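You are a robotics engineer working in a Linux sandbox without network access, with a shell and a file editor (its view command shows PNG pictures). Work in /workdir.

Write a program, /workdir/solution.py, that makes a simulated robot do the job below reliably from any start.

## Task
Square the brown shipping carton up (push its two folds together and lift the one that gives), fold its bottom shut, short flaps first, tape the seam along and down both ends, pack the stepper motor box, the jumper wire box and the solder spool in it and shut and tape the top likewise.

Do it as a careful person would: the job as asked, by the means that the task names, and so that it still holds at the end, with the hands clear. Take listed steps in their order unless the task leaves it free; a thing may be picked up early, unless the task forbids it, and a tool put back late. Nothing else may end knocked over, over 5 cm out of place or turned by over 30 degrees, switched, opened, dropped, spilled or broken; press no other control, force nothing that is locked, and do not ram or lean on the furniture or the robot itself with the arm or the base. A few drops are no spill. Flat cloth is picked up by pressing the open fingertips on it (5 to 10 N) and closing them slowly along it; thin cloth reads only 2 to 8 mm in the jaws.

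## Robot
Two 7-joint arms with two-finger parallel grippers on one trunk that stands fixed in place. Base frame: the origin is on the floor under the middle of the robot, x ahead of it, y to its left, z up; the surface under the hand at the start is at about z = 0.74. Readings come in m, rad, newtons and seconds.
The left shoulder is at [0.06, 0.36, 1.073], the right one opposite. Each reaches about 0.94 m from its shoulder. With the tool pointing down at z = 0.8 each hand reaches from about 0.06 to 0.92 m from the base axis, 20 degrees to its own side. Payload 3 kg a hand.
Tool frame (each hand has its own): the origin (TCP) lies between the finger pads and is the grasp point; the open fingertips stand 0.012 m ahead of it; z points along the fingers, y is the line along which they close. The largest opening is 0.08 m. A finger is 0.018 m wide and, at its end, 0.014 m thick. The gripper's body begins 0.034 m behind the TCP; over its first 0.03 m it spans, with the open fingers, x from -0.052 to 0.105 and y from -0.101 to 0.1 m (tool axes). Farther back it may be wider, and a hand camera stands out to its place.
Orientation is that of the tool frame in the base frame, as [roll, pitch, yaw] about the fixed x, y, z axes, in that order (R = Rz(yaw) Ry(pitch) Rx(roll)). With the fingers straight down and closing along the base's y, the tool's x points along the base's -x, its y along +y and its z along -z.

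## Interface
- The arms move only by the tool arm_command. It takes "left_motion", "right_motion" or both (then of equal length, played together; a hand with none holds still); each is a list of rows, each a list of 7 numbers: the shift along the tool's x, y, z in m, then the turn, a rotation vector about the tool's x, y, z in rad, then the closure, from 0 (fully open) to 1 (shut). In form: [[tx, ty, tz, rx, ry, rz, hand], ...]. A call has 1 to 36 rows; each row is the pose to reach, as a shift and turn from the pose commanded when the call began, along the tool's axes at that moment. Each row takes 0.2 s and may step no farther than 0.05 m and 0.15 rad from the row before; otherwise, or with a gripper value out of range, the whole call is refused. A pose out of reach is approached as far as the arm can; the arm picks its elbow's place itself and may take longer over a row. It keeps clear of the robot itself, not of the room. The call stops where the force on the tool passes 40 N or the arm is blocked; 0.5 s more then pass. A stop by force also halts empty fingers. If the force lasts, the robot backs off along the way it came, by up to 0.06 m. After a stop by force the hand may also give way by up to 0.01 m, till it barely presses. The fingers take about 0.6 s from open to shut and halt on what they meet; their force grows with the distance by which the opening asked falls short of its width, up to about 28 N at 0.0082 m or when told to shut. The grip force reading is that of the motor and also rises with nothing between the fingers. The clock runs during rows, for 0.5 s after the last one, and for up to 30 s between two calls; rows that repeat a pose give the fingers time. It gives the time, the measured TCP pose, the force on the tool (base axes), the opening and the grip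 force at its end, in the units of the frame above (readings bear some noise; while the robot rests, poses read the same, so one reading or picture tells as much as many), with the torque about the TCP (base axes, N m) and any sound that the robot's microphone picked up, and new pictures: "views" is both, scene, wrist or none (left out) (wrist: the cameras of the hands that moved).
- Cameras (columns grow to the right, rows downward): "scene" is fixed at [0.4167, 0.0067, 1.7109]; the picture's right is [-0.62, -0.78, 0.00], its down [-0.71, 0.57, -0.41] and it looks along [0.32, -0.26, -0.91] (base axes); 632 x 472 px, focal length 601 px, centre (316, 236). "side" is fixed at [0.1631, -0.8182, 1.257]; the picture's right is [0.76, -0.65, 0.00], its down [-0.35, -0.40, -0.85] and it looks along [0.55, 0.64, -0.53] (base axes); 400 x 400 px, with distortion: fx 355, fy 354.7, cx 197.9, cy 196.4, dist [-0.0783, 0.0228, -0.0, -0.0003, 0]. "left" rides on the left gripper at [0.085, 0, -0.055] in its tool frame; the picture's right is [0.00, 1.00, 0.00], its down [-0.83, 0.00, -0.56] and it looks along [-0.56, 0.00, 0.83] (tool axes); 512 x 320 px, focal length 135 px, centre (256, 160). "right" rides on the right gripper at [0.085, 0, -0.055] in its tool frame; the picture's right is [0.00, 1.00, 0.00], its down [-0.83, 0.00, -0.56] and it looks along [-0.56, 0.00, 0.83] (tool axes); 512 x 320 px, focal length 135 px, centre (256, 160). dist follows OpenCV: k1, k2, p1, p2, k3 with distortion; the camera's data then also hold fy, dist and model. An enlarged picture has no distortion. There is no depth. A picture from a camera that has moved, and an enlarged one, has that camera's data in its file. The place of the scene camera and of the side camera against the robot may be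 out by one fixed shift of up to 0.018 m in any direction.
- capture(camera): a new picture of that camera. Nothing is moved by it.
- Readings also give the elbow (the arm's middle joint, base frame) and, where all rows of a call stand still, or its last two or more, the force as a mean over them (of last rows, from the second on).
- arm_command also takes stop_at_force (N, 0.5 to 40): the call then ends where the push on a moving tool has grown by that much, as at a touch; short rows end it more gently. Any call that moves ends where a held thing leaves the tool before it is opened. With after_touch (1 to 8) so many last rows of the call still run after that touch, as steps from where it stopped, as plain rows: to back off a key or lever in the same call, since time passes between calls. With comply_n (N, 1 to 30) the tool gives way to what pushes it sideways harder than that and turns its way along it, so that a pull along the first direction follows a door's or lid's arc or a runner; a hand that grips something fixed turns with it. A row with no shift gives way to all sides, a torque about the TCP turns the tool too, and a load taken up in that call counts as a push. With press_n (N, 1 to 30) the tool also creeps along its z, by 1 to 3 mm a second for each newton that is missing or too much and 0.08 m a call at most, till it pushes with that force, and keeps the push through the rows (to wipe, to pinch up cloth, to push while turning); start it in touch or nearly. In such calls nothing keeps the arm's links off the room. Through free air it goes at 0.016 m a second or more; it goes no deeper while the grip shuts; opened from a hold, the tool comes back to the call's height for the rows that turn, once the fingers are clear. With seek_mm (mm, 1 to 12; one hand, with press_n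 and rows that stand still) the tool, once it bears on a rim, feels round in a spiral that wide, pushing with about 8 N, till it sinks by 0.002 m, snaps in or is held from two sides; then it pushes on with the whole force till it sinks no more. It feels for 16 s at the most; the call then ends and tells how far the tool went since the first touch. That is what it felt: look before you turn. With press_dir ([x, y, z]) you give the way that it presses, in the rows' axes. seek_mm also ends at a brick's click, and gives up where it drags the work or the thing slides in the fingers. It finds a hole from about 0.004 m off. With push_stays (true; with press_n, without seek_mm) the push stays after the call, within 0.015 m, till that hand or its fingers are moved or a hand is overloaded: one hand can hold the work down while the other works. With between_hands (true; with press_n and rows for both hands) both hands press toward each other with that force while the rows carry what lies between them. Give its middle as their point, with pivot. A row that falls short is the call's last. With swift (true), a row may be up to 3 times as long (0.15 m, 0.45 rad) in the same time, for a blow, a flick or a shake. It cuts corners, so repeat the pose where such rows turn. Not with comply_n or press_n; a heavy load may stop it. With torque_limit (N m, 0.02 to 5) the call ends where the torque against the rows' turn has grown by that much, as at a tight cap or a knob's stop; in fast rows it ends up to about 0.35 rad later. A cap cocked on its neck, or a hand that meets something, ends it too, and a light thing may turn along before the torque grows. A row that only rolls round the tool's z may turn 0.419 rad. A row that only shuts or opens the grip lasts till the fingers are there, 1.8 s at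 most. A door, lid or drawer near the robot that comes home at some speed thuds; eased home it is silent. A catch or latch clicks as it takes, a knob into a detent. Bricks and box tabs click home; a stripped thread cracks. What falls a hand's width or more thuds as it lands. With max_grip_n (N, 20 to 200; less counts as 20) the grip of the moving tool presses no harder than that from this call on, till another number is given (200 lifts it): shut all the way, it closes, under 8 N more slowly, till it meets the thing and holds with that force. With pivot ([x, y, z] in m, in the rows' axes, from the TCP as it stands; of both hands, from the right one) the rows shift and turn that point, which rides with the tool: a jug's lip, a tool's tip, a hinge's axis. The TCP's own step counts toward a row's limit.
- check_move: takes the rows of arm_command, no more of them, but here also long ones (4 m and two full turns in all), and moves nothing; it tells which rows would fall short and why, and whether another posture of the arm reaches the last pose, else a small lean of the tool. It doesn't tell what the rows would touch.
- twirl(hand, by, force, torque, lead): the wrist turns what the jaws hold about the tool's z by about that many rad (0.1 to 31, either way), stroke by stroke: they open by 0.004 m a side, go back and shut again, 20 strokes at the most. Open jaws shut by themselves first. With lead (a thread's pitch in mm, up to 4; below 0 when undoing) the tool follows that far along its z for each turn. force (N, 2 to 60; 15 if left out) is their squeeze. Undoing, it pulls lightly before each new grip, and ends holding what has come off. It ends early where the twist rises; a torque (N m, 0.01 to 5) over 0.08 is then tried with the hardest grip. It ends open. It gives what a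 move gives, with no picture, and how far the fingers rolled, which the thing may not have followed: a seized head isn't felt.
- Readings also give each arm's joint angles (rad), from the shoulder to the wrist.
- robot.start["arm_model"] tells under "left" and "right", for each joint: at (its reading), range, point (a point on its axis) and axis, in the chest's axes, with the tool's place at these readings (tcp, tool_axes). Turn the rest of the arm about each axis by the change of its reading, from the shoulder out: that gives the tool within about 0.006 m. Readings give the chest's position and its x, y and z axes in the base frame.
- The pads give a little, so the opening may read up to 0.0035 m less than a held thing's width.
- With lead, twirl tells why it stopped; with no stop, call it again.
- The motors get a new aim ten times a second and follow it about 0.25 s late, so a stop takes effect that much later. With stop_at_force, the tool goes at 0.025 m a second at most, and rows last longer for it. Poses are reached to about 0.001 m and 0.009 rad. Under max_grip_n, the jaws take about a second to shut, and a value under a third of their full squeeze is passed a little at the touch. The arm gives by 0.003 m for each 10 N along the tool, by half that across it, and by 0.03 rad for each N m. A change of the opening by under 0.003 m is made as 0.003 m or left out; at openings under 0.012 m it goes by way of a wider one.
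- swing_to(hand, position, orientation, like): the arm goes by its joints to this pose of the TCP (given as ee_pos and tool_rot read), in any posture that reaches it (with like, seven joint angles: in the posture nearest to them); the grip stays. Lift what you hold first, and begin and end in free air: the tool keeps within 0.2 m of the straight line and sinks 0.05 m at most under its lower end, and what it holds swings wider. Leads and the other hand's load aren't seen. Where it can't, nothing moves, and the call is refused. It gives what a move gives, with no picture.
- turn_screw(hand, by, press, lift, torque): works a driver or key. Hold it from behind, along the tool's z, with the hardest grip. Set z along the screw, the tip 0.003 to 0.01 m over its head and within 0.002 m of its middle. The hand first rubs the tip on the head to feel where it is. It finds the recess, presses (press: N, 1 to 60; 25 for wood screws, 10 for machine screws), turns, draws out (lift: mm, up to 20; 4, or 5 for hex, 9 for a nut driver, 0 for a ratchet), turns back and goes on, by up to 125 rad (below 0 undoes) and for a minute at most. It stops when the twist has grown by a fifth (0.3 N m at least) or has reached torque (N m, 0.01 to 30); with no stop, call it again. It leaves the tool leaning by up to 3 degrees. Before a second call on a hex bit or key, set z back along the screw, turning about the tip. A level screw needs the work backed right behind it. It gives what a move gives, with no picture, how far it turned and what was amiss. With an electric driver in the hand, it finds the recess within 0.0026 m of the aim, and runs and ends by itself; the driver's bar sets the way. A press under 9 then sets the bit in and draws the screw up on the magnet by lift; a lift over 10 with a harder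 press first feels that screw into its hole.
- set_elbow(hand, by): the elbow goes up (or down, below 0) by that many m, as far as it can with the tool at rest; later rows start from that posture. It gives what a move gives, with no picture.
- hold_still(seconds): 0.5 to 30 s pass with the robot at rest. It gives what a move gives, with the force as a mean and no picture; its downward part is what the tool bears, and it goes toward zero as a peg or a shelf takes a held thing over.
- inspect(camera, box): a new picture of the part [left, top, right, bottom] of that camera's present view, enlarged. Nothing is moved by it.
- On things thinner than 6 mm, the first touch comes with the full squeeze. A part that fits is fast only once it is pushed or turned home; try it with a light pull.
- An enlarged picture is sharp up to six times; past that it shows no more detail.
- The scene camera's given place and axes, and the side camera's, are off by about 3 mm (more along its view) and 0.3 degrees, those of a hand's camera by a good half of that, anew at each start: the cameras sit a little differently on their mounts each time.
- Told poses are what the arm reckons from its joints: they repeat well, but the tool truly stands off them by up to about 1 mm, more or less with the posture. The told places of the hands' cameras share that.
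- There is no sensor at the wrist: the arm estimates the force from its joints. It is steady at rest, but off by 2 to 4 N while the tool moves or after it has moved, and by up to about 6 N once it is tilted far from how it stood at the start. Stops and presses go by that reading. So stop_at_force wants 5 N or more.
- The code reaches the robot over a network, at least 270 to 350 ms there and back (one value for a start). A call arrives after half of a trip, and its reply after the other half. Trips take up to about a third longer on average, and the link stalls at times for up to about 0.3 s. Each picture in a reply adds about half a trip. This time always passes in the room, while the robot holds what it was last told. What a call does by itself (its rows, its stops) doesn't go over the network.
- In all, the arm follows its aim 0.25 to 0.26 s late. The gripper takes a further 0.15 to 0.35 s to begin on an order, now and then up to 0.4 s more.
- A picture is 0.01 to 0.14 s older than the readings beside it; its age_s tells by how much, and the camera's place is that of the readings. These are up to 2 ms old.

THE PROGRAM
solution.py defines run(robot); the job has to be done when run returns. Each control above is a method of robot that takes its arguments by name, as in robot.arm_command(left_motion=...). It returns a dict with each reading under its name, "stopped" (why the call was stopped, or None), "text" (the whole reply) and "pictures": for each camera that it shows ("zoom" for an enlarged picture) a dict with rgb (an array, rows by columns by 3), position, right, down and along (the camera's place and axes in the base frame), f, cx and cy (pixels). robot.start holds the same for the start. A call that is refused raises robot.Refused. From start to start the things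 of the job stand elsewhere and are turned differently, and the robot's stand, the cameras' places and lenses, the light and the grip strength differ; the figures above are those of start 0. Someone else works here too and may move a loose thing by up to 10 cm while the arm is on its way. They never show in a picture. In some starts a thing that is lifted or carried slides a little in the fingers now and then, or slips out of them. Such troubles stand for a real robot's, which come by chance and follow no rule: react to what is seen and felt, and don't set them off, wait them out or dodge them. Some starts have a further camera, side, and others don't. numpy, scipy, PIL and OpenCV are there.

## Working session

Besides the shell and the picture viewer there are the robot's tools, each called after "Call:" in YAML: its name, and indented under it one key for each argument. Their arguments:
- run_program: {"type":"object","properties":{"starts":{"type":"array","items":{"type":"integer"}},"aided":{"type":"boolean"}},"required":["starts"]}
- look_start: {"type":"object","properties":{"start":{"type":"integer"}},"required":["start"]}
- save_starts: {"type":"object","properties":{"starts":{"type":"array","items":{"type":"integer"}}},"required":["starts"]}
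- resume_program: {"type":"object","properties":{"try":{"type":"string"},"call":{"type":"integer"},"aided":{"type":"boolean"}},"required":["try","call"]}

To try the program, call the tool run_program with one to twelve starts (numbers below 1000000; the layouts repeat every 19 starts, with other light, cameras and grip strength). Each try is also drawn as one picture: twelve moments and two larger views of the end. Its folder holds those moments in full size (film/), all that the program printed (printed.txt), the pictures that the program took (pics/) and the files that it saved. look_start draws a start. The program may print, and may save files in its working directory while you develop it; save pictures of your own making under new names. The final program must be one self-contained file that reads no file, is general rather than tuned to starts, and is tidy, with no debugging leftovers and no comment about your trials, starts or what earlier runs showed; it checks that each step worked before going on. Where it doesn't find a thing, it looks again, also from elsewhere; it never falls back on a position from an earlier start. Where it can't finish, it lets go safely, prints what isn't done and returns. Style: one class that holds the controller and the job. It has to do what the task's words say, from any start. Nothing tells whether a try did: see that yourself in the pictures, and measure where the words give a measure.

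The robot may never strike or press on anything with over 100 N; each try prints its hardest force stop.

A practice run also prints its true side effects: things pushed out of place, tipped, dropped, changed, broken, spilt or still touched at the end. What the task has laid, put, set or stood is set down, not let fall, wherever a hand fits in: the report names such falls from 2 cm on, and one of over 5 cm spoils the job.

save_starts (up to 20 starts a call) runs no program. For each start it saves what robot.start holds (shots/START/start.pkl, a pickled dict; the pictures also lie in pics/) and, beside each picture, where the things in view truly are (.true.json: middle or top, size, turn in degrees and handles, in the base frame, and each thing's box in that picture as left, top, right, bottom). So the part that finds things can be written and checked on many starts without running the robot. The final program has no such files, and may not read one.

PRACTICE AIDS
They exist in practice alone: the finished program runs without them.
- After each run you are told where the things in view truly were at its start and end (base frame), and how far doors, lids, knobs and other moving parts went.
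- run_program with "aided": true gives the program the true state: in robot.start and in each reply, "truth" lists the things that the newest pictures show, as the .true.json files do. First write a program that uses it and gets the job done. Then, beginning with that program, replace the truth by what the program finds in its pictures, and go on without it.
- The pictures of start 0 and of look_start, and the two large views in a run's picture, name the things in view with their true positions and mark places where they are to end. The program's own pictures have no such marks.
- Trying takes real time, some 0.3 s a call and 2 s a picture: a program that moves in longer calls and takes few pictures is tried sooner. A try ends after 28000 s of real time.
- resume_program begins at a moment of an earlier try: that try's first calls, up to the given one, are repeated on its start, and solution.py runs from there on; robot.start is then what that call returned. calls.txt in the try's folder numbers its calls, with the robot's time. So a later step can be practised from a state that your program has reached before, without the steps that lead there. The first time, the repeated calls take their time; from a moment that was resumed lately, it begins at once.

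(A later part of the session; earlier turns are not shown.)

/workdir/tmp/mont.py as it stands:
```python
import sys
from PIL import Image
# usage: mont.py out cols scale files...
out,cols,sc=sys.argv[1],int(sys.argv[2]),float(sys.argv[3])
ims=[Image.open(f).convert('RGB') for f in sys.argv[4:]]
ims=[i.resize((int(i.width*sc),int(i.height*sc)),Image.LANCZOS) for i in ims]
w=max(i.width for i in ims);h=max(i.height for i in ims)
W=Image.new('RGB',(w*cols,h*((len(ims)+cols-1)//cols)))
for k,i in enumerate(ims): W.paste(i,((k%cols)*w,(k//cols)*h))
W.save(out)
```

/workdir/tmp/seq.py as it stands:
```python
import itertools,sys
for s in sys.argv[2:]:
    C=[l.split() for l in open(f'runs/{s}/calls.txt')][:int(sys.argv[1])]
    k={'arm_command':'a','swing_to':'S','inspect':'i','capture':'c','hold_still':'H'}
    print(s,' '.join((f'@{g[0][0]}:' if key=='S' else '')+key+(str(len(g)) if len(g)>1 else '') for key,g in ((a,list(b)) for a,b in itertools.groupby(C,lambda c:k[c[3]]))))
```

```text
truly, at the end (base frame, m): brown shipping carton middle [0.551, 0.031, 0.792], turned 21.0 degrees; stepper motor box middle [0.593, -0.063, 0.797], turned -159.0 degrees; brown shipping carton inside top [0.578, -0.04, 0.748], turned 21.0 degrees; jumper wire box middle [0.581, -0.031, 0.758], turned -159.0 degrees; solder spool middle [0.572, -0.007, 0.788], turned -114.0 degrees; brown shipping carton left top flap middle [0.512, -0.064, 0.837], turned to 93.0 degrees (shut 90.0, open 0.0); brown shipping carton front top flap middle [0.565, -0.004, 0.843], turned to 90.4 degrees (shut 90.0, open 0.0); brown shipping carton back top flap middle [0.598, -0.074, 0.843], turned to 90.4 degrees (shut 90.0, open 0.0); brown shipping carton left wall middle [0.477, -0.08, 0.792], turned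 to 87.4 degrees (shut 90.0, open 0.0); brown shipping carton back wall middle [0.612, -0.11, 0.792], turned to 92.6 degrees (shut 90.0, open 0.0); purple resistor block middle [0.612, 0.468, 0.765], turned -90.0 degrees; brown shipping carton right top flap middle [0.651, -0.014, 0.834], turned to 97.3 degrees (shut 90.0, open 0.0); brown shipping carton left bottom flap middle [0.512, -0.064, 0.745], turned to 89.7 degrees (shut 90.0, open 0.0); brown shipping carton front bottom flap middle [0.565, -0.004, 0.742], turned to 90.0 degrees (shut 90.0, open 0.0); transistor block middle [0.612, 0.52, 0.766], turned -90.0 degrees; blue resistor block middle [0.682, 0.468, 0.765], turned -90.0 degrees
truly, parts that move: brown shipping carton left top flap turns from 90 (shut) to 0 (open) degrees: 0 at the start, 0 to 156.2 on the way, 93 at the end; brown shipping carton left wall turns from 90 (shut) to 0 (open) degrees: 2 at the start, 2 to 131 on the way, 87.4 at the end; brown shipping carton front top flap turns from 90 (shut) to 0 (open) degrees: 0 at the start, -110.2 to 90.4 on the way, 90.4 at the end; brown shipping carton left bottom flap turns from 90 (shut) to 0 (open) degrees: 0 at the start, -0.2 to 155.1 on the way, 89.7 at the end; brown shipping carton front bottom flap turns from 90 (shut) to 0 (open) degrees: 0 at the start, 0 to 90.5 on the way, 90 at the end; brown shipping carton back bottom flap turns from 90 (shut) to 0 (open) degrees: 0 at the start, 0 to 90.5 on the way, 90 at the end; brown shipping carton back top flap turns from 90 (shut) to 0 (open) degrees: 0 at the start, -109.5 to 90.5 on the way, 90.4 at the end; brown shipping carton right bottom flap turns from 90 (shut) to 0 (open) degrees: -0 at the start, -0.1 to 160.9 on the way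, 92.7 at the end

start 1047: the program ran to its end; ended at 823 s after 466 calls; force stops 0; side effects: none; picture: runs/130_start1047/film.png
truly, at the start (base frame, m): brown shipping carton middle [0.562, -0.084, 0.742], turned -93.0 degrees; stepper motor box middle [0.848, -0.01, 0.764], turned 120.0 degrees; brown shipping carton inside top [0.518, -0.081, 0.818], turned -93.0 degrees; jumper wire box middle [0.636, 0.107, 0.755], turned 81.0 degrees; solder spool middle [0.813, 0.094, 0.755], turned 71.0 degrees; brown shipping carton back bottom flap middle [0.465, -0.228, 0.751], turned to 0.0 degrees (shut 90.0, open 0.0); brown shipping carton back wall middle [0.553, -0.234, 0.751], turned to 178.0 degrees (shut 90.0, open 0.0); brown shipping carton right bottom flap middle [0.467, -0.264, 0.744], turned to -0.0 degrees (shut 90.0, open 0.0); brown shipping carton right wall middle [0.551, -0.269, 0.744], turned to 2.0 degrees (shut 90.0, open 0.0); brown shipping carton back top flap middle [0.642, -0.239, 0.751], turned to 0.0 degrees (shut 90.0, open 0.0); brown shipping carton right top flap middle [0.636, -0.274, 0.744], turned to -0.0 degrees (shut 90.0, open 0.0); brown shipping carton front bottom flap middle [0.473, -0.079, 0.742], turned to 0.0 degrees (shut 90.0, open 0.0); brown shipping carton left wall middle [0.564, -0.049, 0.748], turned to 2.0 degrees (shut 90.0, open 0.0); brown shipping carton left bottom flap middle [0.479, -0.044, 0.748], turned to 0.0 degrees (shut 90.0, open 0.0); brown shipping carton left top flap middle [0.649, -0.054, 0.748], turned to 0.0 degrees (shut 90.0, open 0.0); brown shipping carton front top flap middle [0.651, -0.089, 0.742], turned to 0.0 degrees (shut 90.0, open 0.0)
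truly, at the end (base frame, m): brown shipping carton middle [0.553, 0.032, 0.792], turned 20.0 degrees; stepper motor box middle [0.593, -0.063, 0.797], turned -159.0 degrees; brown shipping carton inside top [0.579, -0.04, 0.748], turned 20.0 degrees; jumper wire box middle [0.581, -0.031, 0.758], turned 21.0 degrees; solder spool middle [0.572, -0.006, 0.788], turned -177.0 degrees; brown shipping carton front top flap middle [0.566, -0.004, 0.843], turned to 90.4 degrees (shut 90.0, open 0.0); brown shipping carton left top flap middle [0.512, -0.063, 0.837], turned to 92.5 degrees (shut 90.0, open 0.0); brown shipping carton back top flap middle [0.598, -0.074, 0.843], turned to 90.4 degrees (shut 90.0, open 0.0); brown shipping carton left wall middle [0.477, -0.077, 0.792], turned to 87.4 degrees (shut 90.0, open 0.0); brown shipping carton back wall middle [0.612, -0.11, 0.792], turned to 92.6 degrees (shut 90.0, open 0.0); brown shipping carton right top flap middle [0.652, -0.015, 0.835], turned to 96.6 degrees (shut 90.0, open 0.0); brown shipping carton left bottom flap middle [0.512, -0.063, 0.746], turned to 90.0 degrees (shut 90.0, open 0.0); brown shipping carton front bottom flap middle [0.566, -0.004, 0.742], turned to 90.0 degrees (shut 90.0, open 0.0); purple resistor block middle [0.712, 0.418, 0.765], turned -90.0 degrees; brown shipping carton right wall middle [0.687, 0.0, 0.792], turned to 87.4 degrees (shut 90.0, open 0.0); brown shipping carton back bottom flap middle [0.598, -0.074, 0.742], turned to 90.0 degrees (shut 90.0, open 0.0)
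truly, parts that move: brown shipping carton back bottom flap turns from 90 (shut) to 0 (open) degrees: 0 at the start, 0 to 90.4 on the way, 90 at the end; brown shipping carton back wall turns from 90 (shut) to 0 (open) degrees: 178 at the start, 48.7 to 178 on the way, 92.6 at the end; brown shipping carton right bottom flap turns from 90 (shut) to 0 (open) degrees: -0 at the start, -0 to 158.9 on the way, 91.6 at the end; brown shipping carton right wall turns from 90 (shut) to 0 (open) degrees: 2 at the start, 2 to 131.3 on the way, 87.4 at the end; brown shipping carton back top flap turns from 90 (shut) to 0 (open) degrees: 0 at the start, -109.5 to 90.5 on the way, 90.4 at the end; brown shipping carton right top flap turns from 90 (shut) to 0 (open) degrees: -0 at the start, -0 to 162 on the way, 96.6 at the end; brown shipping carton front bottom flap turns from 90 (shut) to 0 (open) degrees: 0 at the start, 0 to 90.4 on the way, 90 at the end; brown shipping carton left wall turns from 90 (shut) to 0 (open) degrees: 2 at the start, 2 to 131.3 on the way, 87.4 at the end

start 1048: the program ran to its end; ended at 885 s after 506 calls; force stops 0; side effects: none; picture: runs/130_start1048/film.png
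truly, at the start (base frame, m): brown shipping carton middle [0.566, -0.167, 0.742], turned -85.0 degrees; stepper motor box middle [0.548, 0.081, 0.764], turned -117.0 degrees; brown shipping carton inside top [0.521, -0.17, 0.818], turned -85.0 degrees; jumper wire box middle [0.809, 0.116, 0.755], turned 179.0 degrees; solder spool middle [0.715, -0.063, 0.755], turned 126.0 degrees; brown shipping carton back wall middle [0.578, -0.316, 0.751], turned to 178.0 degrees (shut 90.0, open 0.0); brown shipping carton back bottom flap middle [0.489, -0.323, 0.751], turned to 0.0 degrees (shut 90.0, open 0.0); brown shipping carton right bottom flap middle [0.496, -0.358, 0.744], turned to -0.0 degrees (shut 90.0, open 0.0); brown shipping carton right wall middle [0.581, -0.351, 0.744], turned to 2.0 degrees (shut 90.0, open 0.0); brown shipping carton back top flap middle [0.666, -0.309, 0.751], turned to 0.0 degrees (shut 90.0, open 0.0); brown shipping carton right top flap middle [0.665, -0.344, 0.744], turned to -0.0 degrees (shut 90.0, open 0.0); purple resistor block middle [0.612, 0.368, 0.765], turned -90.0 degrees; brown shipping carton front bottom flap middle [0.477, -0.174, 0.742], turned to 0.0 degrees (shut 90.0, open 0.0); blue resistor block middle [0.682, 0.368, 0.765], turned -90.0 degrees; brown shipping carton left bottom flap middle [0.478, -0.138, 0.748], turned to 0.0 degrees (shut 90.0, open 0.0); brown shipping carton left wall middle [0.563, -0.132, 0.748], turned to 2.0 degrees (shut 90.0, open 0.0)
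truly, at the end (base frame, m): brown shipping carton middle [0.547, 0.029, 0.792], turned 22.0 degrees; stepper motor box middle [0.59, -0.069, 0.797], turned -157.0 degrees; brown shipping carton inside top [0.576, -0.042, 0.748], turned 22.0 degrees; jumper wire box middle [0.576, -0.035, 0.758], turned -157.0 degrees; solder spool middle [0.565, -0.014, 0.788], turned -156.0 degrees; brown shipping carton left top flap middle [0.511, -0.067, 0.835], turned to 95.8 degrees (shut 90.0, open 0.0); brown shipping carton front top flap middle [0.562, -0.006, 0.843], turned to 90.4 degrees (shut 90.0, open 0.0); purple resistor block middle [0.612, 0.368, 0.765], turned -90.0 degrees; brown shipping carton back top flap middle [0.597, -0.075, 0.843], turned to 90.4 degrees (shut 90.0, open 0.0); brown shipping carton left wall middle [0.476, -0.083, 0.792], turned to 87.4 degrees (shut 90.0, open 0.0); transistor block middle [0.612, 0.42, 0.766], turned -90.0 degrees; brown shipping carton back wall middle [0.612, -0.11, 0.792], turned to 92.6 degrees (shut 90.0, open 0.0); blue resistor block middle [0.682, 0.368, 0.765], turned -90.0 degrees; brown shipping carton right top flap middle [0.648, -0.014, 0.836], turned to 94.5 degrees (shut 90.0, open 0.0); block holder middle [0.647, 0.42, 0.748], turned -90.0 degrees; capacitor block middle [0.682, 0.42, 0.766], turned -90.0 degrees
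truly, parts that move: brown shipping carton back wall turns from 90 (shut) to 0 (open) degrees: 178 at the start, 48.8 to 178 on the way, 92.6 at the end; brown shipping carton back bottom flap turns from 90 (shut) to 0 (open) degrees: 0 at the start, 0 to 90.4 on the way, 90 at the end; brown shipping carton right bottom flap turns from 90 (shut) to 0 (open) degrees: -0 at the start, -0 to 154.5 on the way, 89.7 at the end; brown shipping carton right wall turns from 90 (shut) to 0 (open) degrees: 2 at the start, 2 to 131.2 on the way, 87.4 at the end; brown shipping carton back top flap turns from 90 (shut) to 0 (open) degrees: 0 at the start, -110.1 to 90.4 on the way, 90.4 at the end; brown shipping carton right top flap turns from 90 (shut) to 0 (open) degrees: -0 at the start, -0 to 158.6 on the way, 94.5 at the end; brown shipping carton front bottom flap turns from 90 (shut) to 0 (open) degrees: 0 at the start, 0 to 90.5 on the way, 90 at the end; brown shipping carton left bottom flap turns from 90 (shut) to 0 (open) degrees: 0 at the start, 0 to 162.7 on the way, 93.9 at the end
Starting over, since a move was cut short (stopped in row 5 (right hand): the held thing left the tool; the commanded pose is now the measured one).

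start 1049: the program ran to its end; ended at 824 s after 470 calls; force stops 0; side effects: none; picture: runs/130_start1049/film.png
truly, at the start (base frame, m): brown shipping carton middle [0.537, -0.267, 0.742], turned -142.0 degrees; stepper motor box middle [0.614, -0.011, 0.764], turned 23.0 degrees; brown shipping carton inside top [0.509, -0.232, 0.818], turned -142.0 degrees; jumper wire box middle [0.736, -0.026, 0.755], turned 52.0 degrees; solder spool middle [0.616, 0.077, 0.755], turned -127.0 degrees; brown shipping carton back top flap middle [0.474, -0.43, 0.751], turned to 0.0 degrees (shut 90.0, open 0.0); brown shipping carton back wall middle [0.419, -0.36, 0.751], turned to 178.0 degrees (shut 90.0, open 0.0); brown shipping carton back bottom flap middle [0.364, -0.29, 0.751], turned to 0.0 degrees (shut 90.0, open 0.0); brown shipping carton right bottom flap middle [0.339, -0.315, 0.744], turned to -0.0 degrees (shut 90.0, open 0.0); brown shipping carton front top flap middle [0.592, -0.337, 0.742], turned to 0.0 degrees (shut 90.0, open 0.0); brown shipping carton left top flap middle [0.617, -0.312, 0.748], turned to 0.0 degrees (shut 90.0, open 0.0); brown shipping carton left wall middle [0.564, -0.245, 0.748], turned to 2.0 degrees (shut 90.0, open 0.0); brown shipping carton front bottom flap middle [0.482, -0.197, 0.742], turned to 0.0 degrees (shut 90.0, open 0.0); brown shipping carton left bottom flap middle [0.512, -0.179, 0.748], turned to 0.0 degrees (shut 90.0, open 0.0); red tape gun middle [0.663, -0.665, 0.769], turned 20.0 degrees
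truly, at the end (base frame, m): brown shipping carton middle [0.55, 0.031, 0.792], turned 21.0 degrees; stepper motor box middle [0.592, -0.068, 0.797], turned 21.0 degrees; brown shipping carton inside top [0.577, -0.041, 0.748], turned 21.0 degrees; jumper wire box middle [0.58, -0.036, 0.759], turned -159.0 degrees; solder spool middle [0.57, -0.01, 0.788], turned 115.0 degrees; brown shipping carton left top flap middle [0.511, -0.065, 0.837], turned to 93.3 degrees (shut 90.0, open 0.0); brown shipping carton front top flap middle [0.564, -0.005, 0.843], turned to 90.4 degrees (shut 90.0, open 0.0); brown shipping carton back top flap middle [0.597, -0.075, 0.843], turned to 90.4 degrees (shut 90.0, open 0.0); brown shipping carton left wall middle [0.476, -0.08, 0.792], turned to 87.4 degrees (shut 90.0, open 0.0); purple resistor block middle [0.612, 0.418, 0.765], turned -90.0 degrees; brown shipping carton back wall middle [0.611, -0.111, 0.792], turned to 92.6 degrees (shut 90.0, open 0.0); brown shipping carton right top flap middle [0.65, -0.015, 0.835], turned to 96.3 degrees (shut 90.0, open 0.0); transistor block middle [0.612, 0.47, 0.766], turned -90.0 degrees; blue resistor block middle [0.682, 0.418, 0.765], turned -90.0 degrees; brown shipping carton left bottom flap middle [0.511, -0.065, 0.747], turned to 92.4 degrees (shut 90.0, open 0.0); brown shipping carton front bottom flap middle [0.564, -0.005, 0.742], turned to 90.0 degrees (shut 90.0, open 0.0)
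truly, parts that move: brown shipping carton back top flap turns from 90 (shut) to 0 (open) degrees: 0 at the start, -109.4 to 90.5 on the way, 90.4 at the end; brown shipping carton back wall turns from 90 (shut) to 0 (open) degrees: 178 at the start, 49.5 to 178 on the way, 92.6 at the end; brown shipping carton back bottom flap turns from 90 (shut) to 0 (open) degrees: 0 at the start, 0 to 90.4 on the way, 90 at the end; brown shipping carton right bottom flap turns from 90 (shut) to 0 (open) degrees: -0 at the start, -0 to 155.8 on the way, 90 at the end; brown shipping carton front top flap turns from 90 (shut) to 0 (open) degrees: 0 at the start, -110.7 to 90.4 on the way, 90.4 at the end; brown shipping carton left top flap turns from 90 (shut) to 0 (open) degrees: 0 at the start, 0 to 156.7 on the way, 93.3 at the end; brown shipping carton left wall turns from 90 (shut) to 0 (open) degrees: 2 at the start, 2 to 130.5 on the way, 87.4 at the end; brown shipping carton front bottom flap turns from 90 (shut) to 0 (open) degrees: 0 at the start, 0 to 90.5 on the way, 90 at the end

start 1050: the program ran to its end; ended at 827 s after 470 calls; force stops 0; side effects: none; picture: runs/130_start1050/film.png
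truly, at the start (base frame, m): stepper motor box middle [0.75, 0.02, 0.764], turned 157.0 degrees; brown shipping carton inside top [0.559, -0.215, 0.818], turned -156.0 degrees; jumper wire box middle [0.768, -0.096, 0.755], turned -114.0 degrees; solder spool middle [0.522, -0.012, 0.755], turned 28.0 degrees; brown shipping carton back top flap middle [0.476, -0.397, 0.751], turned to 0.0 degrees (shut 90.0, open 0.0); brown shipping carton back wall middle [0.44, -0.316, 0.751], turned to 178.0 degrees (shut 90.0, open 0.0); brown shipping carton front top flap middle [0.613, -0.337, 0.742], turned to 0.0 degrees (shut 90.0, open 0.0); brown shipping carton left top flap middle [0.643, -0.319, 0.748], turned to 0.0 degrees (shut 90.0, open 0.0); brown shipping carton left wall middle [0.609, -0.241, 0.748], turned to 2.0 degrees (shut 90.0, open 0.0); blue resistor block middle [0.682, 0.368, 0.765], turned -90.0 degrees; brown shipping carton back bottom flap middle [0.404, -0.235, 0.751], turned to 0.0 degrees (shut 90.0, open 0.0); purple resistor block middle [0.612, 0.368, 0.765], turned -90.0 degrees; brown shipping carton right bottom flap middle [0.373, -0.253, 0.744], turned to -0.0 degrees (shut 90.0, open 0.0); red tape gun middle [0.661, -0.666, 0.769], turned 10.0 degrees; brown shipping carton front bottom flap middle [0.541, -0.174, 0.742], turned to 0.0 degrees (shut 90.0, open 0.0); capacitor block middle [0.682, 0.42, 0.766], turned -90.0 degrees
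truly, at the end (base frame, m): brown shipping carton middle [0.553, 0.029, 0.792], turned 21.0 degrees; stepper motor box middle [0.594, -0.066, 0.797], turned -68.0 degrees; brown shipping carton inside top [0.58, -0.043, 0.748], turned 21.0 degrees; jumper wire box middle [0.58, -0.033, 0.758], turned 21.0 degrees; solder spool middle [0.572, -0.013, 0.788], turned 24.0 degrees; brown shipping carton left top flap middle [0.514, -0.066, 0.836], turned to 94.7 degrees (shut 90.0, open 0.0); brown shipping carton front top flap middle [0.566, -0.007, 0.843], turned to 90.4 degrees (shut 90.0, open 0.0); purple resistor block middle [0.612, 0.368, 0.765], turned -90.0 degrees; brown shipping carton back top flap middle [0.6, -0.076, 0.843], turned to 90.4 degrees (shut 90.0, open 0.0); brown shipping carton left wall middle [0.479, -0.082, 0.792], turned to 87.5 degrees (shut 90.0, open 0.0); transistor block middle [0.612, 0.42, 0.766], turned -90.0 degrees; brown shipping carton back wall middle [0.613, -0.112, 0.792], turned to 92.5 degrees (shut 90.0, open 0.0); blue resistor block middle [0.682, 0.368, 0.765], turned -90.0 degrees; brown shipping carton right top flap middle [0.653, -0.016, 0.836], turned to 95.2 degrees (shut 90.0, open 0.0); block holder middle [0.647, 0.42, 0.748], turned -90.0 degrees; capacitor block middle [0.682, 0.42, 0.766], turned -90.0 degrees
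truly, parts that move: brown shipping carton back top flap turns from 90 (shut) to 0 (open) degrees: 0 at the start, -109.8 to 90.5 on the way, 90.4 at the end; brown shipping carton back wall turns from 90 (shut) to 0 (open) degrees: 178 at the start, 48.6 to 178 on the way, 92.5 at the end; brown shipping carton front top flap turns from 90 (shut) to 0 (open) degrees: 0 at the start, -110.1 to 90.4 on the way, 90.4 at the end; brown shipping carton left top flap turns from 90 (shut) to 0 (open) degrees: 0 at the start, 0 to 159 on the way, 94.7 at the end; brown shipping carton left wall turns from 90 (shut) to 0 (open) degrees: 2 at the start, 2 to 131.4 on the way, 87.5 at the end; brown shipping carton back bottom flap turns from 90 (shut) to 0 (open) degrees: 0 at the start, 0 to 90.5 on the way, 90 at the end; brown shipping carton right bottom flap turns from 90 (shut) to 0 (open) degrees: -0 at the start, -0.1 to 164.6 on the way, 94.8 at the end; brown shipping carton front bottom flap turns from 90 (shut) to 0 (open) degrees: 0 at the start, 0 to 90.4 on the way, 90 at the end

start 1051: the program ran to its end; ended at 368 s after 214 calls; force stops 0; side effects: none; picture: runs/130_start1051/film.png
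truly, at the start (base frame, m): brown shipping carton middle [0.522, -0.162, 0.742], turned -131.0 degrees; stepper motor box middle [0.53, 0.087, 0.764], turned 152.0 degrees; brown shipping carton inside top [0.489, -0.133, 0.818], turned -131.0 degrees; jumper wire box middle [0.748, -0.119, 0.755], turned 67.0 degrees; solder spool middle [0.74, 0.112, 0.755], turned -98.0 degrees; brown shipping carton back top flap middle [0.49, -0.334, 0.751], turned to 0.0 degrees (shut 90.0, open 0.0); red tape gun middle [0.642, -0.498, 0.769], turned 10.0 degrees; brown shipping carton front top flap middle [0.589, -0.221, 0.742], turned to 0.0 degrees (shut 90.0, open 0.0); brown shipping carton back wall middle [0.423, -0.275, 0.751], turned to 178.0 degrees (shut 90.0, open 0.0); brown shipping carton left top flap middle [0.609, -0.192, 0.748], turned to 0.0 degrees (shut 90.0, open 0.0); brown shipping carton left wall middle [0.545, -0.136, 0.748], turned to 2.0 degrees (shut 90.0, open 0.0); brown shipping carton back bottom flap middle [0.356, -0.216, 0.751], turned to 0.0 degrees (shut 90.0, open 0.0); brown shipping carton right bottom flap middle [0.336, -0.245, 0.744], turned to -0.0 degrees (shut 90.0, open 0.0); leaflet middle [0.925, -0.307, 0.873], turned -90.0 degrees; brown shipping carton left bottom flap middle [0.481, -0.08, 0.748], turned to 0.0 degrees (shut 90.0, open 0.0); brown shipping carton front bottom flap middle [0.455, -0.104, 0.742], turned to 0.0 degrees (shut 90.0, open 0.0)
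truly, at the end (base frame, m): brown shipping carton middle [0.522, -0.162, 0.742], turned -131.0 degrees; stepper motor box middle [0.53, 0.087, 0.764], turned 152.0 degrees; brown shipping carton inside top [0.489, -0.133, 0.818], turned -131.0 degrees; jumper wire box middle [0.748, -0.119, 0.755], turned 67.0 degrees; solder spool middle [0.74, 0.112, 0.755], turned -98.0 degrees; brown shipping carton back top flap middle [0.49, -0.334, 0.751], turned to 0.0 degrees (shut 90.0, open 0.0); brown shipping carton back wall middle [0.423, -0.275, 0.751], turned to 178.0 degrees (shut 90.0, open 0.0); brown shipping carton back bottom flap middle [0.356, -0.216, 0.751], turned to 0.0 degrees (shut 90.0, open 0.0); brown shipping carton right bottom flap middle [0.336, -0.245, 0.744], turned to -0.0 degrees (shut 90.0, open 0.0); brown shipping carton front top flap middle [0.589, -0.221, 0.742], turned to 0.0 degrees (shut 90.0, open 0.0); purple resistor block middle [0.612, 0.418, 0.765], turned -90.0 degrees; brown shipping carton left top flap middle [0.609, -0.192, 0.748], turned to 0.0 degrees (shut 90.0, open 0.0); brown shipping carton left wall middle [0.545, -0.136, 0.748], turned to 2.0 degrees (shut 90.0, open 0.0); brown shipping carton front bottom flap middle [0.455, -0.104, 0.742], turned to 0.0 degrees (shut 90.0, open 0.0); red tape gun middle [0.642, -0.498, 0.769], turned 10.0 degrees; transistor block middle [0.612, 0.47, 0.766], turned -90.0 degrees
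truly, parts that move: brown shipping carton back top flap turns from 90 (shut) to 0 (open) degrees: 0 at the start, 0 to 0 on the way, 0 at the end; brown shipping carton front top flap turns from 90 (shut) to 0 (open) degrees: 0 at the start, 0 to 0 on the way, 0 at the end; brown shipping carton back wall turns from 90 (shut) to 0 (open) degrees: 178 at the start, 178 to 178 on the way, 178 at the end; brown shipping carton left top flap turns from 90 (shut) to 0 (open) degrees: 0 at the start, 0 to 0 on the way, 0 at the end; brown shipping carton left wall turns from 90 (shut) to 0 (open) degrees: 2 at the start, 2 to 2 on the way, 2 at the end; brown shipping carton back bottom flap turns from 90 (shut) to 0 (open) degrees: 0 at the start, 0 to 0 on the way, 0 at the end; brown shipping carton right bottom flap turns from 90 (shut) to 0 (open) degrees: -0 at the start, -0 to -0 on the way, -0 at the end; brown shipping carton left bottom flap turns from 90 (shut) to 0 (open) degrees: 0 at the start, 0 to 0 on the way, 0 at the end
Starting over, since the jumper wire box has been moved.
Starting over, since the jumper wire box has been moved.
Starting over, since the jumper wire box has been moved.
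Starting over, since the jumper wire box has been moved.
Starting over, since the jumper wire box has been moved.
Starting over, since the jumper wire box has been moved.
Starting over, since the jumper wire box has been moved.
Starting over, since the jumper wire box has been moved.
Starting over, since the jumper wire box has been moved.
Starting over, since the jumper wire box has been moved.
Starting over, since the jumper wire box has been moved.
Starting over, since the jumper wire box has been moved.
Starting over, since the jumper wire box has been moved.
Stopped, since it failed again and again. Not done: square the carton up; turn it bottom up; line it up; fold the bottom's short flaps; fold the bottom's long flaps; tape the bottom; turn it upright; open the top's long flaps; pack the jumper wire box; pack the solder spool; pack the stepper motor box; fold the top's short flaps; fold the top's long flaps; tape the top

start 1052: the program ran to its end; ended at 1100 s after 622 calls; force stops 0; side effects: none; picture: runs/130_start1052/film.png
truly, at the start (base frame, m): stepper motor box middle [0.702, 0.068, 0.764], turned -51.0 degrees; brown shipping carton inside top [0.697, -0.068, 0.818], turned -153.0 degrees; jumper wire box middle [0.709, 0.192, 0.755], turned 134.0 degrees; solder spool middle [0.86, 0.143, 0.755], turned 130.0 degrees; brown shipping carton back top flap middle [0.623, -0.255, 0.751], turned to 0.0 degrees (shut 90.0, open 0.0); brown shipping carton back wall middle [0.583, -0.176, 0.751], turned to 178.0 degrees (shut 90.0, open 0.0); brown shipping carton front top flap middle [0.757, -0.187, 0.742], turned to 0.0 degrees (shut 90.0, open 0.0); brown shipping carton left top flap middle [0.787, -0.168,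 0.748], turned to 0.0 degrees (shut 90.0, open 0.0); brown shipping carton back bottom flap middle [0.543, -0.096, 0.751], turned to 0.0 degrees (shut 90.0, open 0.0); brown shipping carton left wall middle [0.748, -0.092, 0.748], turned to 2.0 degrees (shut 90.0, open 0.0); brown shipping carton right bottom flap middle [0.514, -0.116, 0.744], turned to -0.0 degrees (shut 90.0, open 0.0); brown shipping carton front bottom flap middle [0.677, -0.029, 0.742], turned to 0.0 degrees (shut 90.0, open 0.0); brown shipping carton left bottom flap middle [0.71, -0.016, 0.748], turned to 0.0 degrees (shut 90.0, open 0.0); leaflet middle [0.969, -0.171, 0.873], turned -93.0 degrees; red tape gun middle [0.739, -0.514, 0.769], turned 13.0 degrees; purple resistor block middle [0.662, 0.518, 0.765], turned -90.0 degrees
truly, at the end (base frame, m): brown shipping carton middle [0.551, 0.033, 0.792], turned 21.0 degrees; stepper motor box middle [0.595, -0.061, 0.797], turned 21.0 degrees; brown shipping carton inside top [0.579, -0.039, 0.748], turned 21.0 degrees; jumper wire box middle [0.581, -0.027, 0.758], turned 21.0 degrees; solder spool middle [0.573, -0.006, 0.788], turned -123.0 degrees; brown shipping carton front top flap middle [0.565, -0.003, 0.843], turned to 90.4 degrees (shut 90.0, open 0.0); brown shipping carton left top flap middle [0.513, -0.063, 0.837], turned to 92.8 degrees (shut 90.0, open 0.0); brown shipping carton back top flap middle [0.599, -0.073, 0.843], turned to 90.4 degrees (shut 90.0, open 0.0); brown shipping carton left wall middle [0.478, -0.078, 0.792], turned to 87.4 degrees (shut 90.0, open 0.0); brown shipping carton back wall middle [0.613, -0.108, 0.792], turned to 92.6 degrees (shut 90.0, open 0.0); brown shipping carton right top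 flap middle [0.651, -0.012, 0.834], turned to 97.3 degrees (shut 90.0, open 0.0); brown shipping carton left bottom flap middle [0.513, -0.063, 0.745], turned to 89.7 degrees (shut 90.0, open 0.0); brown shipping carton front bottom flap middle [0.565, -0.003, 0.742], turned to 90.0 degrees (shut 90.0, open 0.0); brown shipping carton right wall middle [0.686, 0.003, 0.792], turned to 87.4 degrees (shut 90.0, open 0.0)
truly, parts that move: brown shipping carton back top flap turns from 90 (shut) to 0 (open) degrees: 0 at the start, -109.5 to 90.5 on the way, 90.4 at the end; brown shipping carton back wall turns from 90 (shut) to 0 (open) degrees: 178 at the start, 49 to 178 on the way, 92.6 at the end; brown shipping carton front top flap turns from 90 (shut) to 0 (open) degrees: 0 at the start, -110.2 to 90.4 on the way, 90.4 at the end; brown shipping carton left top flap turns from 90 (shut) to 0 (open) degrees: 0 at the start, 0 to 155.9 on the way, 92.8 at the end; brown shipping carton back bottom flap turns from 90 (shut) to 0 (open) degrees: 0 at the start, 0 to 90.5 on the way, 90 at the end; brown shipping carton left wall turns from 90 (shut) to 0 (open) degrees: 2 at the start, 2 to 131 on the way, 87.4 at the end; brown shipping carton right bottom flap turns from 90 (shut) to 0 (open) degrees: -0 at the start, -0 to 162 on the way, 93.4 at the end; brown shipping carton front bottom flap turns from 90 (shut) to 0 (open) degrees: 0 at the start, 0 to 90.4 on the way, 90 at the end
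Starting over, since the stepper motor box has been moved.
Starting over, since a move was cut short (stopped in row 26 (right hand): the held thing left the tool; the commanded pose is now the measured one).
Starting over, since a move was cut short (stopped in row 25 (right hand): the held thing left the tool; the commanded pose is now the measured one).

start 1053: the program ran to its end; ended at 912 s after 522 calls; force stops 0; side effects: none; picture: runs/130_start1053/film.png
truly, at the start (base frame, m): brown shipping carton middle [0.64, -0.188, 0.742], turned -118.0 degrees; stepper motor box middle [0.733, 0.19, 0.764], turned -74.0 degrees; brown shipping carton inside top [0.601, -0.167, 0.818], turned -118.0 degrees; jumper wire box middle [0.817, 0.081, 0.755], turned 177.0 degrees; solder spool middle [0.699, -0.011, 0.755], turned -34.0 degrees; brown shipping carton back bottom flap middle [0.491, -0.278, 0.751], turned to 0.0 degrees (shut 90.0, open 0.0); brown shipping carton right bottom flap middle [0.478, -0.311, 0.744], turned to -0.0 degrees (shut 90.0, open 0.0); brown shipping carton back wall middle [0.569, -0.32, 0.751], turned to 178.0 degrees (shut 90.0, open 0.0); brown shipping carton back top flap middle [0.647, -0.362, 0.751], turned to 0.0 degrees (shut 90.0, open 0.0); brown shipping carton front bottom flap middle [0.562, -0.146, 0.742], turned to 0.0 degrees (shut 90.0, open 0.0); brown shipping carton left bottom flap middle [0.582, -0.117, 0.748], turned to 0.0 degrees (shut 90.0, open 0.0); brown shipping carton left wall middle [0.657, -0.157, 0.748], turned to 2.0 degrees (shut 90.0, open 0.0); brown shipping carton front top flap middle [0.718, -0.23, 0.742], turned to 0.0 degrees (shut 90.0, open 0.0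); purple resistor block middle [0.662, 0.418, 0.765], turned -90.0 degrees; brown shipping carton left top flap middle [0.732, -0.198, 0.748], turned to 0.0 degrees (shut 90.0, open 0.0); transistor block middle [0.662, 0.47, 0.766], turned -90.0 degrees
truly, at the end (base frame, m): brown shipping carton middle [0.548, 0.027, 0.792], turned 23.0 degrees; stepper motor box middle [0.592, -0.071, 0.797], turned -157.0 degrees; brown shipping carton inside top [0.578, -0.044, 0.748], turned 23.0 degrees; jumper wire box middle [0.578, -0.036, 0.759], turned 24.0 degrees; solder spool middle [0.569, -0.014, 0.789], turned 5.0 degrees; brown shipping carton left top flap middle [0.512, -0.07, 0.836], turned to 94.7 degrees (shut 90.0, open 0.0); brown shipping carton front top flap middle [0.563, -0.008, 0.843], turned to 90.4 degrees (shut 90.0, open 0.0); brown shipping carton back top flap middle [0.599, -0.077, 0.843], turned to 90.4 degrees (shut 90.0, open 0.0); brown shipping carton left wall middle [0.478, -0.086, 0.792], turned to 87.4 degrees (shut 90.0, open 0.0); brown shipping carton back wall middle [0.614, -0.112, 0.792], turned to 92.6 degrees (shut 90.0, open 0.0); purple resistor block middle [0.662, 0.418, 0.765], turned -90.0 degrees; brown shipping carton right top flap middle [0.65, -0.015, 0.835], turned to 95.6 degrees (shut 90.0, open 0.0); brown shipping carton left bottom flap middle [0.512, -0.07, 0.748], turned to 92.9 degrees (shut 90.0, open 0.0); transistor block middle [0.662, 0.47, 0.766], turned -90.0 degrees; brown shipping carton front bottom flap middle [0.563, -0.008, 0.742], turned to 90.0 degrees (shut 90.0, open 0.0); brown shipping carton right wall middle [0.684, 0.001, 0.792], turned to 87.4 degrees (shut 90.0, open 0.0)
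truly, parts that move: brown shipping carton back bottom flap turns from 90 (shut) to 0 (open) degrees: 0 at the start, 0 to 90.5 on the way, 90 at the end; brown shipping carton right bottom flap turns from 90 (shut) to 0 (open) degrees: -0 at the start, -0 to 156.1 on the way, 90 at the end; brown shipping carton back wall turns from 90 (shut) to 0 (open) degrees: 178 at the start, 48.3 to 178 on the way, 92.6 at the end; brown shipping carton back top flap turns from 90 (shut) to 0 (open) degrees: 0 at the start, -109.5 to 90.5 on the way, 90.4 at the end; brown shipping carton front bottom flap turns from 90 (shut) to 0 (open) degrees: 0 at the start, 0 to 90.5 on the way, 90 at the end; brown shipping carton left bottom flap turns from 90 (shut) to 0 (open) degrees: 0 at the start, 0 to 161 on the way, 92.9 at the end; brown shipping carton left wall turns from 90 (shut) to 0 (open) degrees: 2 at the start, 2 to 131.7 on the way, 87.4 at the end; brown shipping carton front top flap turns from 90 (shut) to 0 (open) degrees: 0 at the start, -110.3 to 90.4 on the way, 90.4 at the end
Starting over, since a move was cut short (stopped in row 6 (left hand): the held thing left the tool; the commanded pose is now the measured one).

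start 1054: the program ran to its end; ended at 995 s after 553 calls; force stops 0; side effects: none; picture: runs/130_start1054/film.png
truly, at the start (base frame, m): brown shipping carton middle [0.544, -0.069, 0.742], turned -89.0 degrees; stepper motor box middle [0.504, 0.195, 0.764], turned 74.0 degrees; brown shipping carton inside top [0.499, -0.07, 0.818], turned -89.0 degrees; jumper wire box middle [0.735, 0.135, 0.755], turned -169.0 degrees; solder spool middle [0.588, 0.158, 0.755], turned 106.0 degrees; brown shipping carton back top flap middle [0.635, -0.218, 0.751], turned to 0.0 degrees (shut 90.0, open 0.0); brown shipping carton back wall middle [0.547, -0.219, 0.751], turned to 178.0 degrees (shut 90.0, open 0.0); brown shipping carton back bottom flap middle [0.458, -0.221, 0.751], turned to 0.0 degrees (shut 90.0, open 0.0); brown shipping carton front top flap middle [0.633, -0.068, 0.742], turned to 0.0 degrees (shut 90.0, open 0.0); brown shipping carton left top flap middle [0.628, -0.033, 0.748], turned to 0.0 degrees (shut 90.0, open 0.0); brown shipping carton left wall middle [0.543, -0.034, 0.748], turned to 2.0 degrees (shut 90.0, open 0.0); brown shipping carton front bottom flap middle [0.455, -0.071, 0.742], turned to 0.0 degrees (shut 90.0, open 0.0); brown shipping carton left bottom flap middle [0.458, -0.036, 0.748], turned to 0.0 degrees (shut 90.0, open 0.0); red tape gun middle [0.589, -0.45, 0.769], turned 11.0 degrees; leaflet middle [0.902, -0.071, 0.873], turned -86.0 degrees; purple resistor block middle [0.612, 0.568, 0.765], turned -90.0 degrees
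truly, at the end (base frame, m): brown shipping carton middle [0.55, 0.034, 0.792], turned 20.0 degrees; stepper motor box middle [0.588, -0.06, 0.797], turned 111.0 degrees; brown shipping carton inside top [0.577, -0.038, 0.748], turned 20.0 degrees; jumper wire box middle [0.575, -0.026, 0.758], turned -159.0 degrees; solder spool middle [0.569, -0.005, 0.788], turned 102.0 degrees; brown shipping carton front top flap middle [0.563, -0.002, 0.843], turned to 90.4 degrees (shut 90.0, open 0.0); brown shipping carton left top flap middle [0.51, -0.061, 0.836], turned to 94.0 degrees (shut 90.0, open 0.0); red tape gun middle [0.591, -0.45, 0.769], turned 10.0 degrees; brown shipping carton back top flap middle [0.596, -0.072, 0.843], turned to 90.4 degrees (shut 90.0, open 0.0); brown shipping carton left wall middle [0.475, -0.076, 0.792], turned to 87.4 degrees (shut 90.0, open 0.0); brown shipping carton back wall middle [0.61, -0.108, 0.792], turned to 92.6 degrees (shut 90.0, open 0.0); brown shipping carton right top flap middle [0.65, -0.012, 0.835], turned to 95.7 degrees (shut 90.0, open 0.0); brown shipping carton left bottom flap middle [0.51, -0.061, 0.745], turned to 89.7 degrees (shut 90.0, open 0.0); brown shipping carton front bottom flap middle [0.563, -0.002, 0.742], turned to 90.0 degrees (shut 90.0, open 0.0); brown shipping carton right wall middle [0.685, 0.002, 0.792], turned to 87.4 degrees (shut 90.0, open 0.0); brown shipping carton back bottom flap middle [0.596, -0.072, 0.742], turned to 90.0 degrees (shut 90.0, open 0.0)
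truly, parts that move: brown shipping carton back top flap turns from 90 (shut) to 0 (open) degrees: 0 at the start, -110.2 to 90.5 on the way, 90.4 at the end; brown shipping carton back wall turns from 90 (shut) to 0 (open) degrees: 178 at the start, 48.3 to 178 on the way, 92.6 at the end; brown shipping carton back bottom flap turns from 90 (shut) to 0 (open) degrees: 0 at the start, 0 to 90.5 on the way, 90 at the end; brown shipping carton front top flap turns from 90 (shut) to 0 (open) degrees: 0 at the start, -109.9 to 90.4 on the way, 90.4 at the end; brown shipping carton left top flap turns from 90 (shut) to 0 (open) degrees: 0 at the start, 0 to 157.9 on the way, 94 at the end; brown shipping carton left wall turns from 90 (shut) to 0 (open) degrees: 2 at the start, 2 to 131.7 on the way, 87.4 at the end; brown shipping carton front bottom flap turns from 90 (shut) to 0 (open) degrees: 0 at the start, 0 to 90.4 on the way, 90 at the end; brown shipping carton left bottom flap turns from 90 (shut) to 0 (open) degrees: 0 at the start, 0 to 152.1 on the way, 89.7 at the end
Starting over, since a move was cut short (stopped in row 4 (left hand): the held thing left the tool; the commanded pose is now the measured one).
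Starting over, since the tape gun has slid in the fingers.
Starting over, since the tape gun has slid in the fingers.

start 1055: the program ran to its end; ended at 821 s after 468 calls; force stops 0; side effects: none; picture: runs/130_start1055/film.png
truly, at the start (base frame, m): brown shipping carton middle [0.609, -0.234, 0.742], turned -91.0 degrees; stepper motor box middle [0.596, -0.042, 0.764], turned -154.0 degrees; brown shipping carton inside top [0.564, -0.233, 0.818], turned -91.0 degrees; jumper wire box middle [0.699, -0.01, 0.755], turned -1.0 degrees; solder spool middle [0.492, -0.072, 0.755], turned 83.0 degrees; brown shipping carton back bottom flap middle [0.517, -0.382, 0.751], turned to 0.0 degrees (shut 90.0, open 0.0); brown shipping carton back wall middle [0.606, -0.384, 0.751], turned to 178.0 degrees (shut 90.0, open 0.0); brown shipping carton front bottom flap middle [0.52, -0.232, 0.742], turned to 0.0 degrees (shut 90.0, open 0.0); brown shipping carton left bottom flap middle [0.525, -0.197, 0.748], turned to 0.0 degrees (shut 90.0, open 0.0); brown shipping carton back top flap middle [0.695, -0.386, 0.751], turned to 0.0 degrees (shut 90.0, open 0.0); red tape gun middle [0.561, -0.582, 0.769], turned 18.0 degrees; brown shipping carton left wall middle [0.61, -0.199, 0.748], turned to 2.0 degrees (shut 90.0, open 0.0); blue resistor block middle [0.682, 0.418, 0.765], turned -90.0 degrees; purple resistor block middle [0.612, 0.418, 0.765], turned -90.0 degrees; brown shipping carton front top flap middle [0.698, -0.236, 0.742], turned to 0.0 degrees (shut 90.0, open 0.0); brown shipping carton left top flap middle [0.695, -0.201, 0.748], turned to 0.0 degrees (shut 90.0, open 0.0)
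truly, at the end (base frame, m): brown shipping carton middle [0.552, 0.029, 0.792], turned 22.0 degrees; stepper motor box middle [0.597, -0.066, 0.797], turned -157.0 degrees; brown shipping carton inside top [0.581, -0.042, 0.748], turned 22.0 degrees; jumper wire box middle [0.585, -0.034, 0.758], turned 23.0 degrees; solder spool middle [0.574, -0.013, 0.788], turned 121.0 degrees; brown shipping carton left top flap middle [0.515, -0.067, 0.837], turned to 93.5 degrees (shut 90.0, open 0.0); brown shipping carton front top flap middle [0.566, -0.006, 0.843], turned to 90.4 degrees (shut 90.0, open 0.0); brown shipping carton back top flap middle [0.601, -0.076, 0.843], turned to 90.4 degrees (shut 90.0, open 0.0); brown shipping carton left wall middle [0.48, -0.083, 0.792], turned to 87.4 degrees (shut 90.0, open 0.0); purple resistor block middle [0.612, 0.418, 0.765], turned -90.0 degrees; brown shipping carton back wall middle [0.615, -0.111, 0.792], turned to 92.6 degrees (shut 90.0, open 0.0); brown shipping carton right top flap middle [0.653, -0.015, 0.835], turned to 97.0 degrees (shut 90.0, open 0.0); transistor block middle [0.612, 0.47, 0.766], turned -90.0 degrees; red tape gun middle [0.563, -0.583, 0.769], turned 18.0 degrees; blue resistor block middle [0.682, 0.418, 0.765], turned -90.0 degrees; brown shipping carton left bottom flap middle [0.515, -0.067, 0.746], turned to 91.2 degrees (shut 90.0, open 0.0)
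truly, parts that move: brown shipping carton back bottom flap turns from 90 (shut) to 0 (open) degrees: 0 at the start, 0 to 90.4 on the way, 90 at the end; brown shipping carton back wall turns from 90 (shut) to 0 (open) degrees: 178 at the start, 48.6 to 178 on the way, 92.6 at the end; brown shipping carton front bottom flap turns from 90 (shut) to 0 (open) degrees: 0 at the start, 0 to 90.4 on the way, 90 at the end; brown shipping carton left bottom flap turns from 90 (shut) to 0 (open) degrees: 0 at the start, -0.2 to 158 on the way, 91.2 at the end; brown shipping carton back top flap turns from 90 (shut) to 0 (open) degrees: 0 at the start, -110 to 90.5 on the way, 90.4 at the end; brown shipping carton left wall turns from 90 (shut) to 0 (open) degrees: 2 at the start, 2 to 131.4 on the way, 87.4 at the end; brown shipping carton front top flap turns from 90 (shut) to 0 (open) degrees: 0 at the start, -110.2 to 90.4 on the way, 90.4 at the end; brown shipping carton left top flap turns from 90 (shut) to 0 (open) degrees: 0 at the start, 0 to 156.8 on the way, 93.5 at the end
```

```bash
cd /workdir; python3 tmp/seq.py 90 130_start1051; P=runs/130_start1051/pics; ls $P | grep png | sed -n 1,44p | tr '\n' ' '; F=$(ls $P/*_zoom.png | sed -n '4,5p;10p;14,15p;20p' ); python3 tmp/mont.py tmp/a.jpg 3 0.7 $F; echo $F
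```

```text
130_start1051 a @2:S2 c3 a c3 i3 a c2 i2 a c2 i2 a c2 i2 a i a2 @33:S2 i9 a i a2 @48:S2 i9 a i a2 @63:S2 i9 a i a2 @78:S2 i9 a i
000_left.png 000_right.png 000_scene.png 000_side.png 004_scene.png 005_left.png 006_right.png 008_scene.png 009_left.png 010_right.png 011_zoom.png 012_zoom.png 013_zoom.png 015_scene.png 016_left.png 017_zoom.png 018_zoom.png 020_scene.png 021_left.png 022_zoom.png 023_zoom.png 025_scene.png 026_left.png 027_zoom.png 028_zoom.png 031_zoom.png 038_zoom.png 039_zoom.png 040_zoom.png 041_zoom.png 042_zoom.png 043_zoom.png 044_zoom.png 046_zoom.png 047_zoom.png 050_zoom.png 056_zoom.png 057_zoom.png 058_zoom.png 059_zoom.png 060_zoom.png 061_zoom.png 062_zoom.png 064_zoom.png runs/130_start1051/pics/017_zoom.png runs/130_start1051/pics/018_zoom.png runs/130_start1051/pics/031_zoom.png runs/130_start1051/pics/041_zoom.png runs/130_start1051/pics/042_zoom.png runs/130_start1051/pics/050_zoom.png
```

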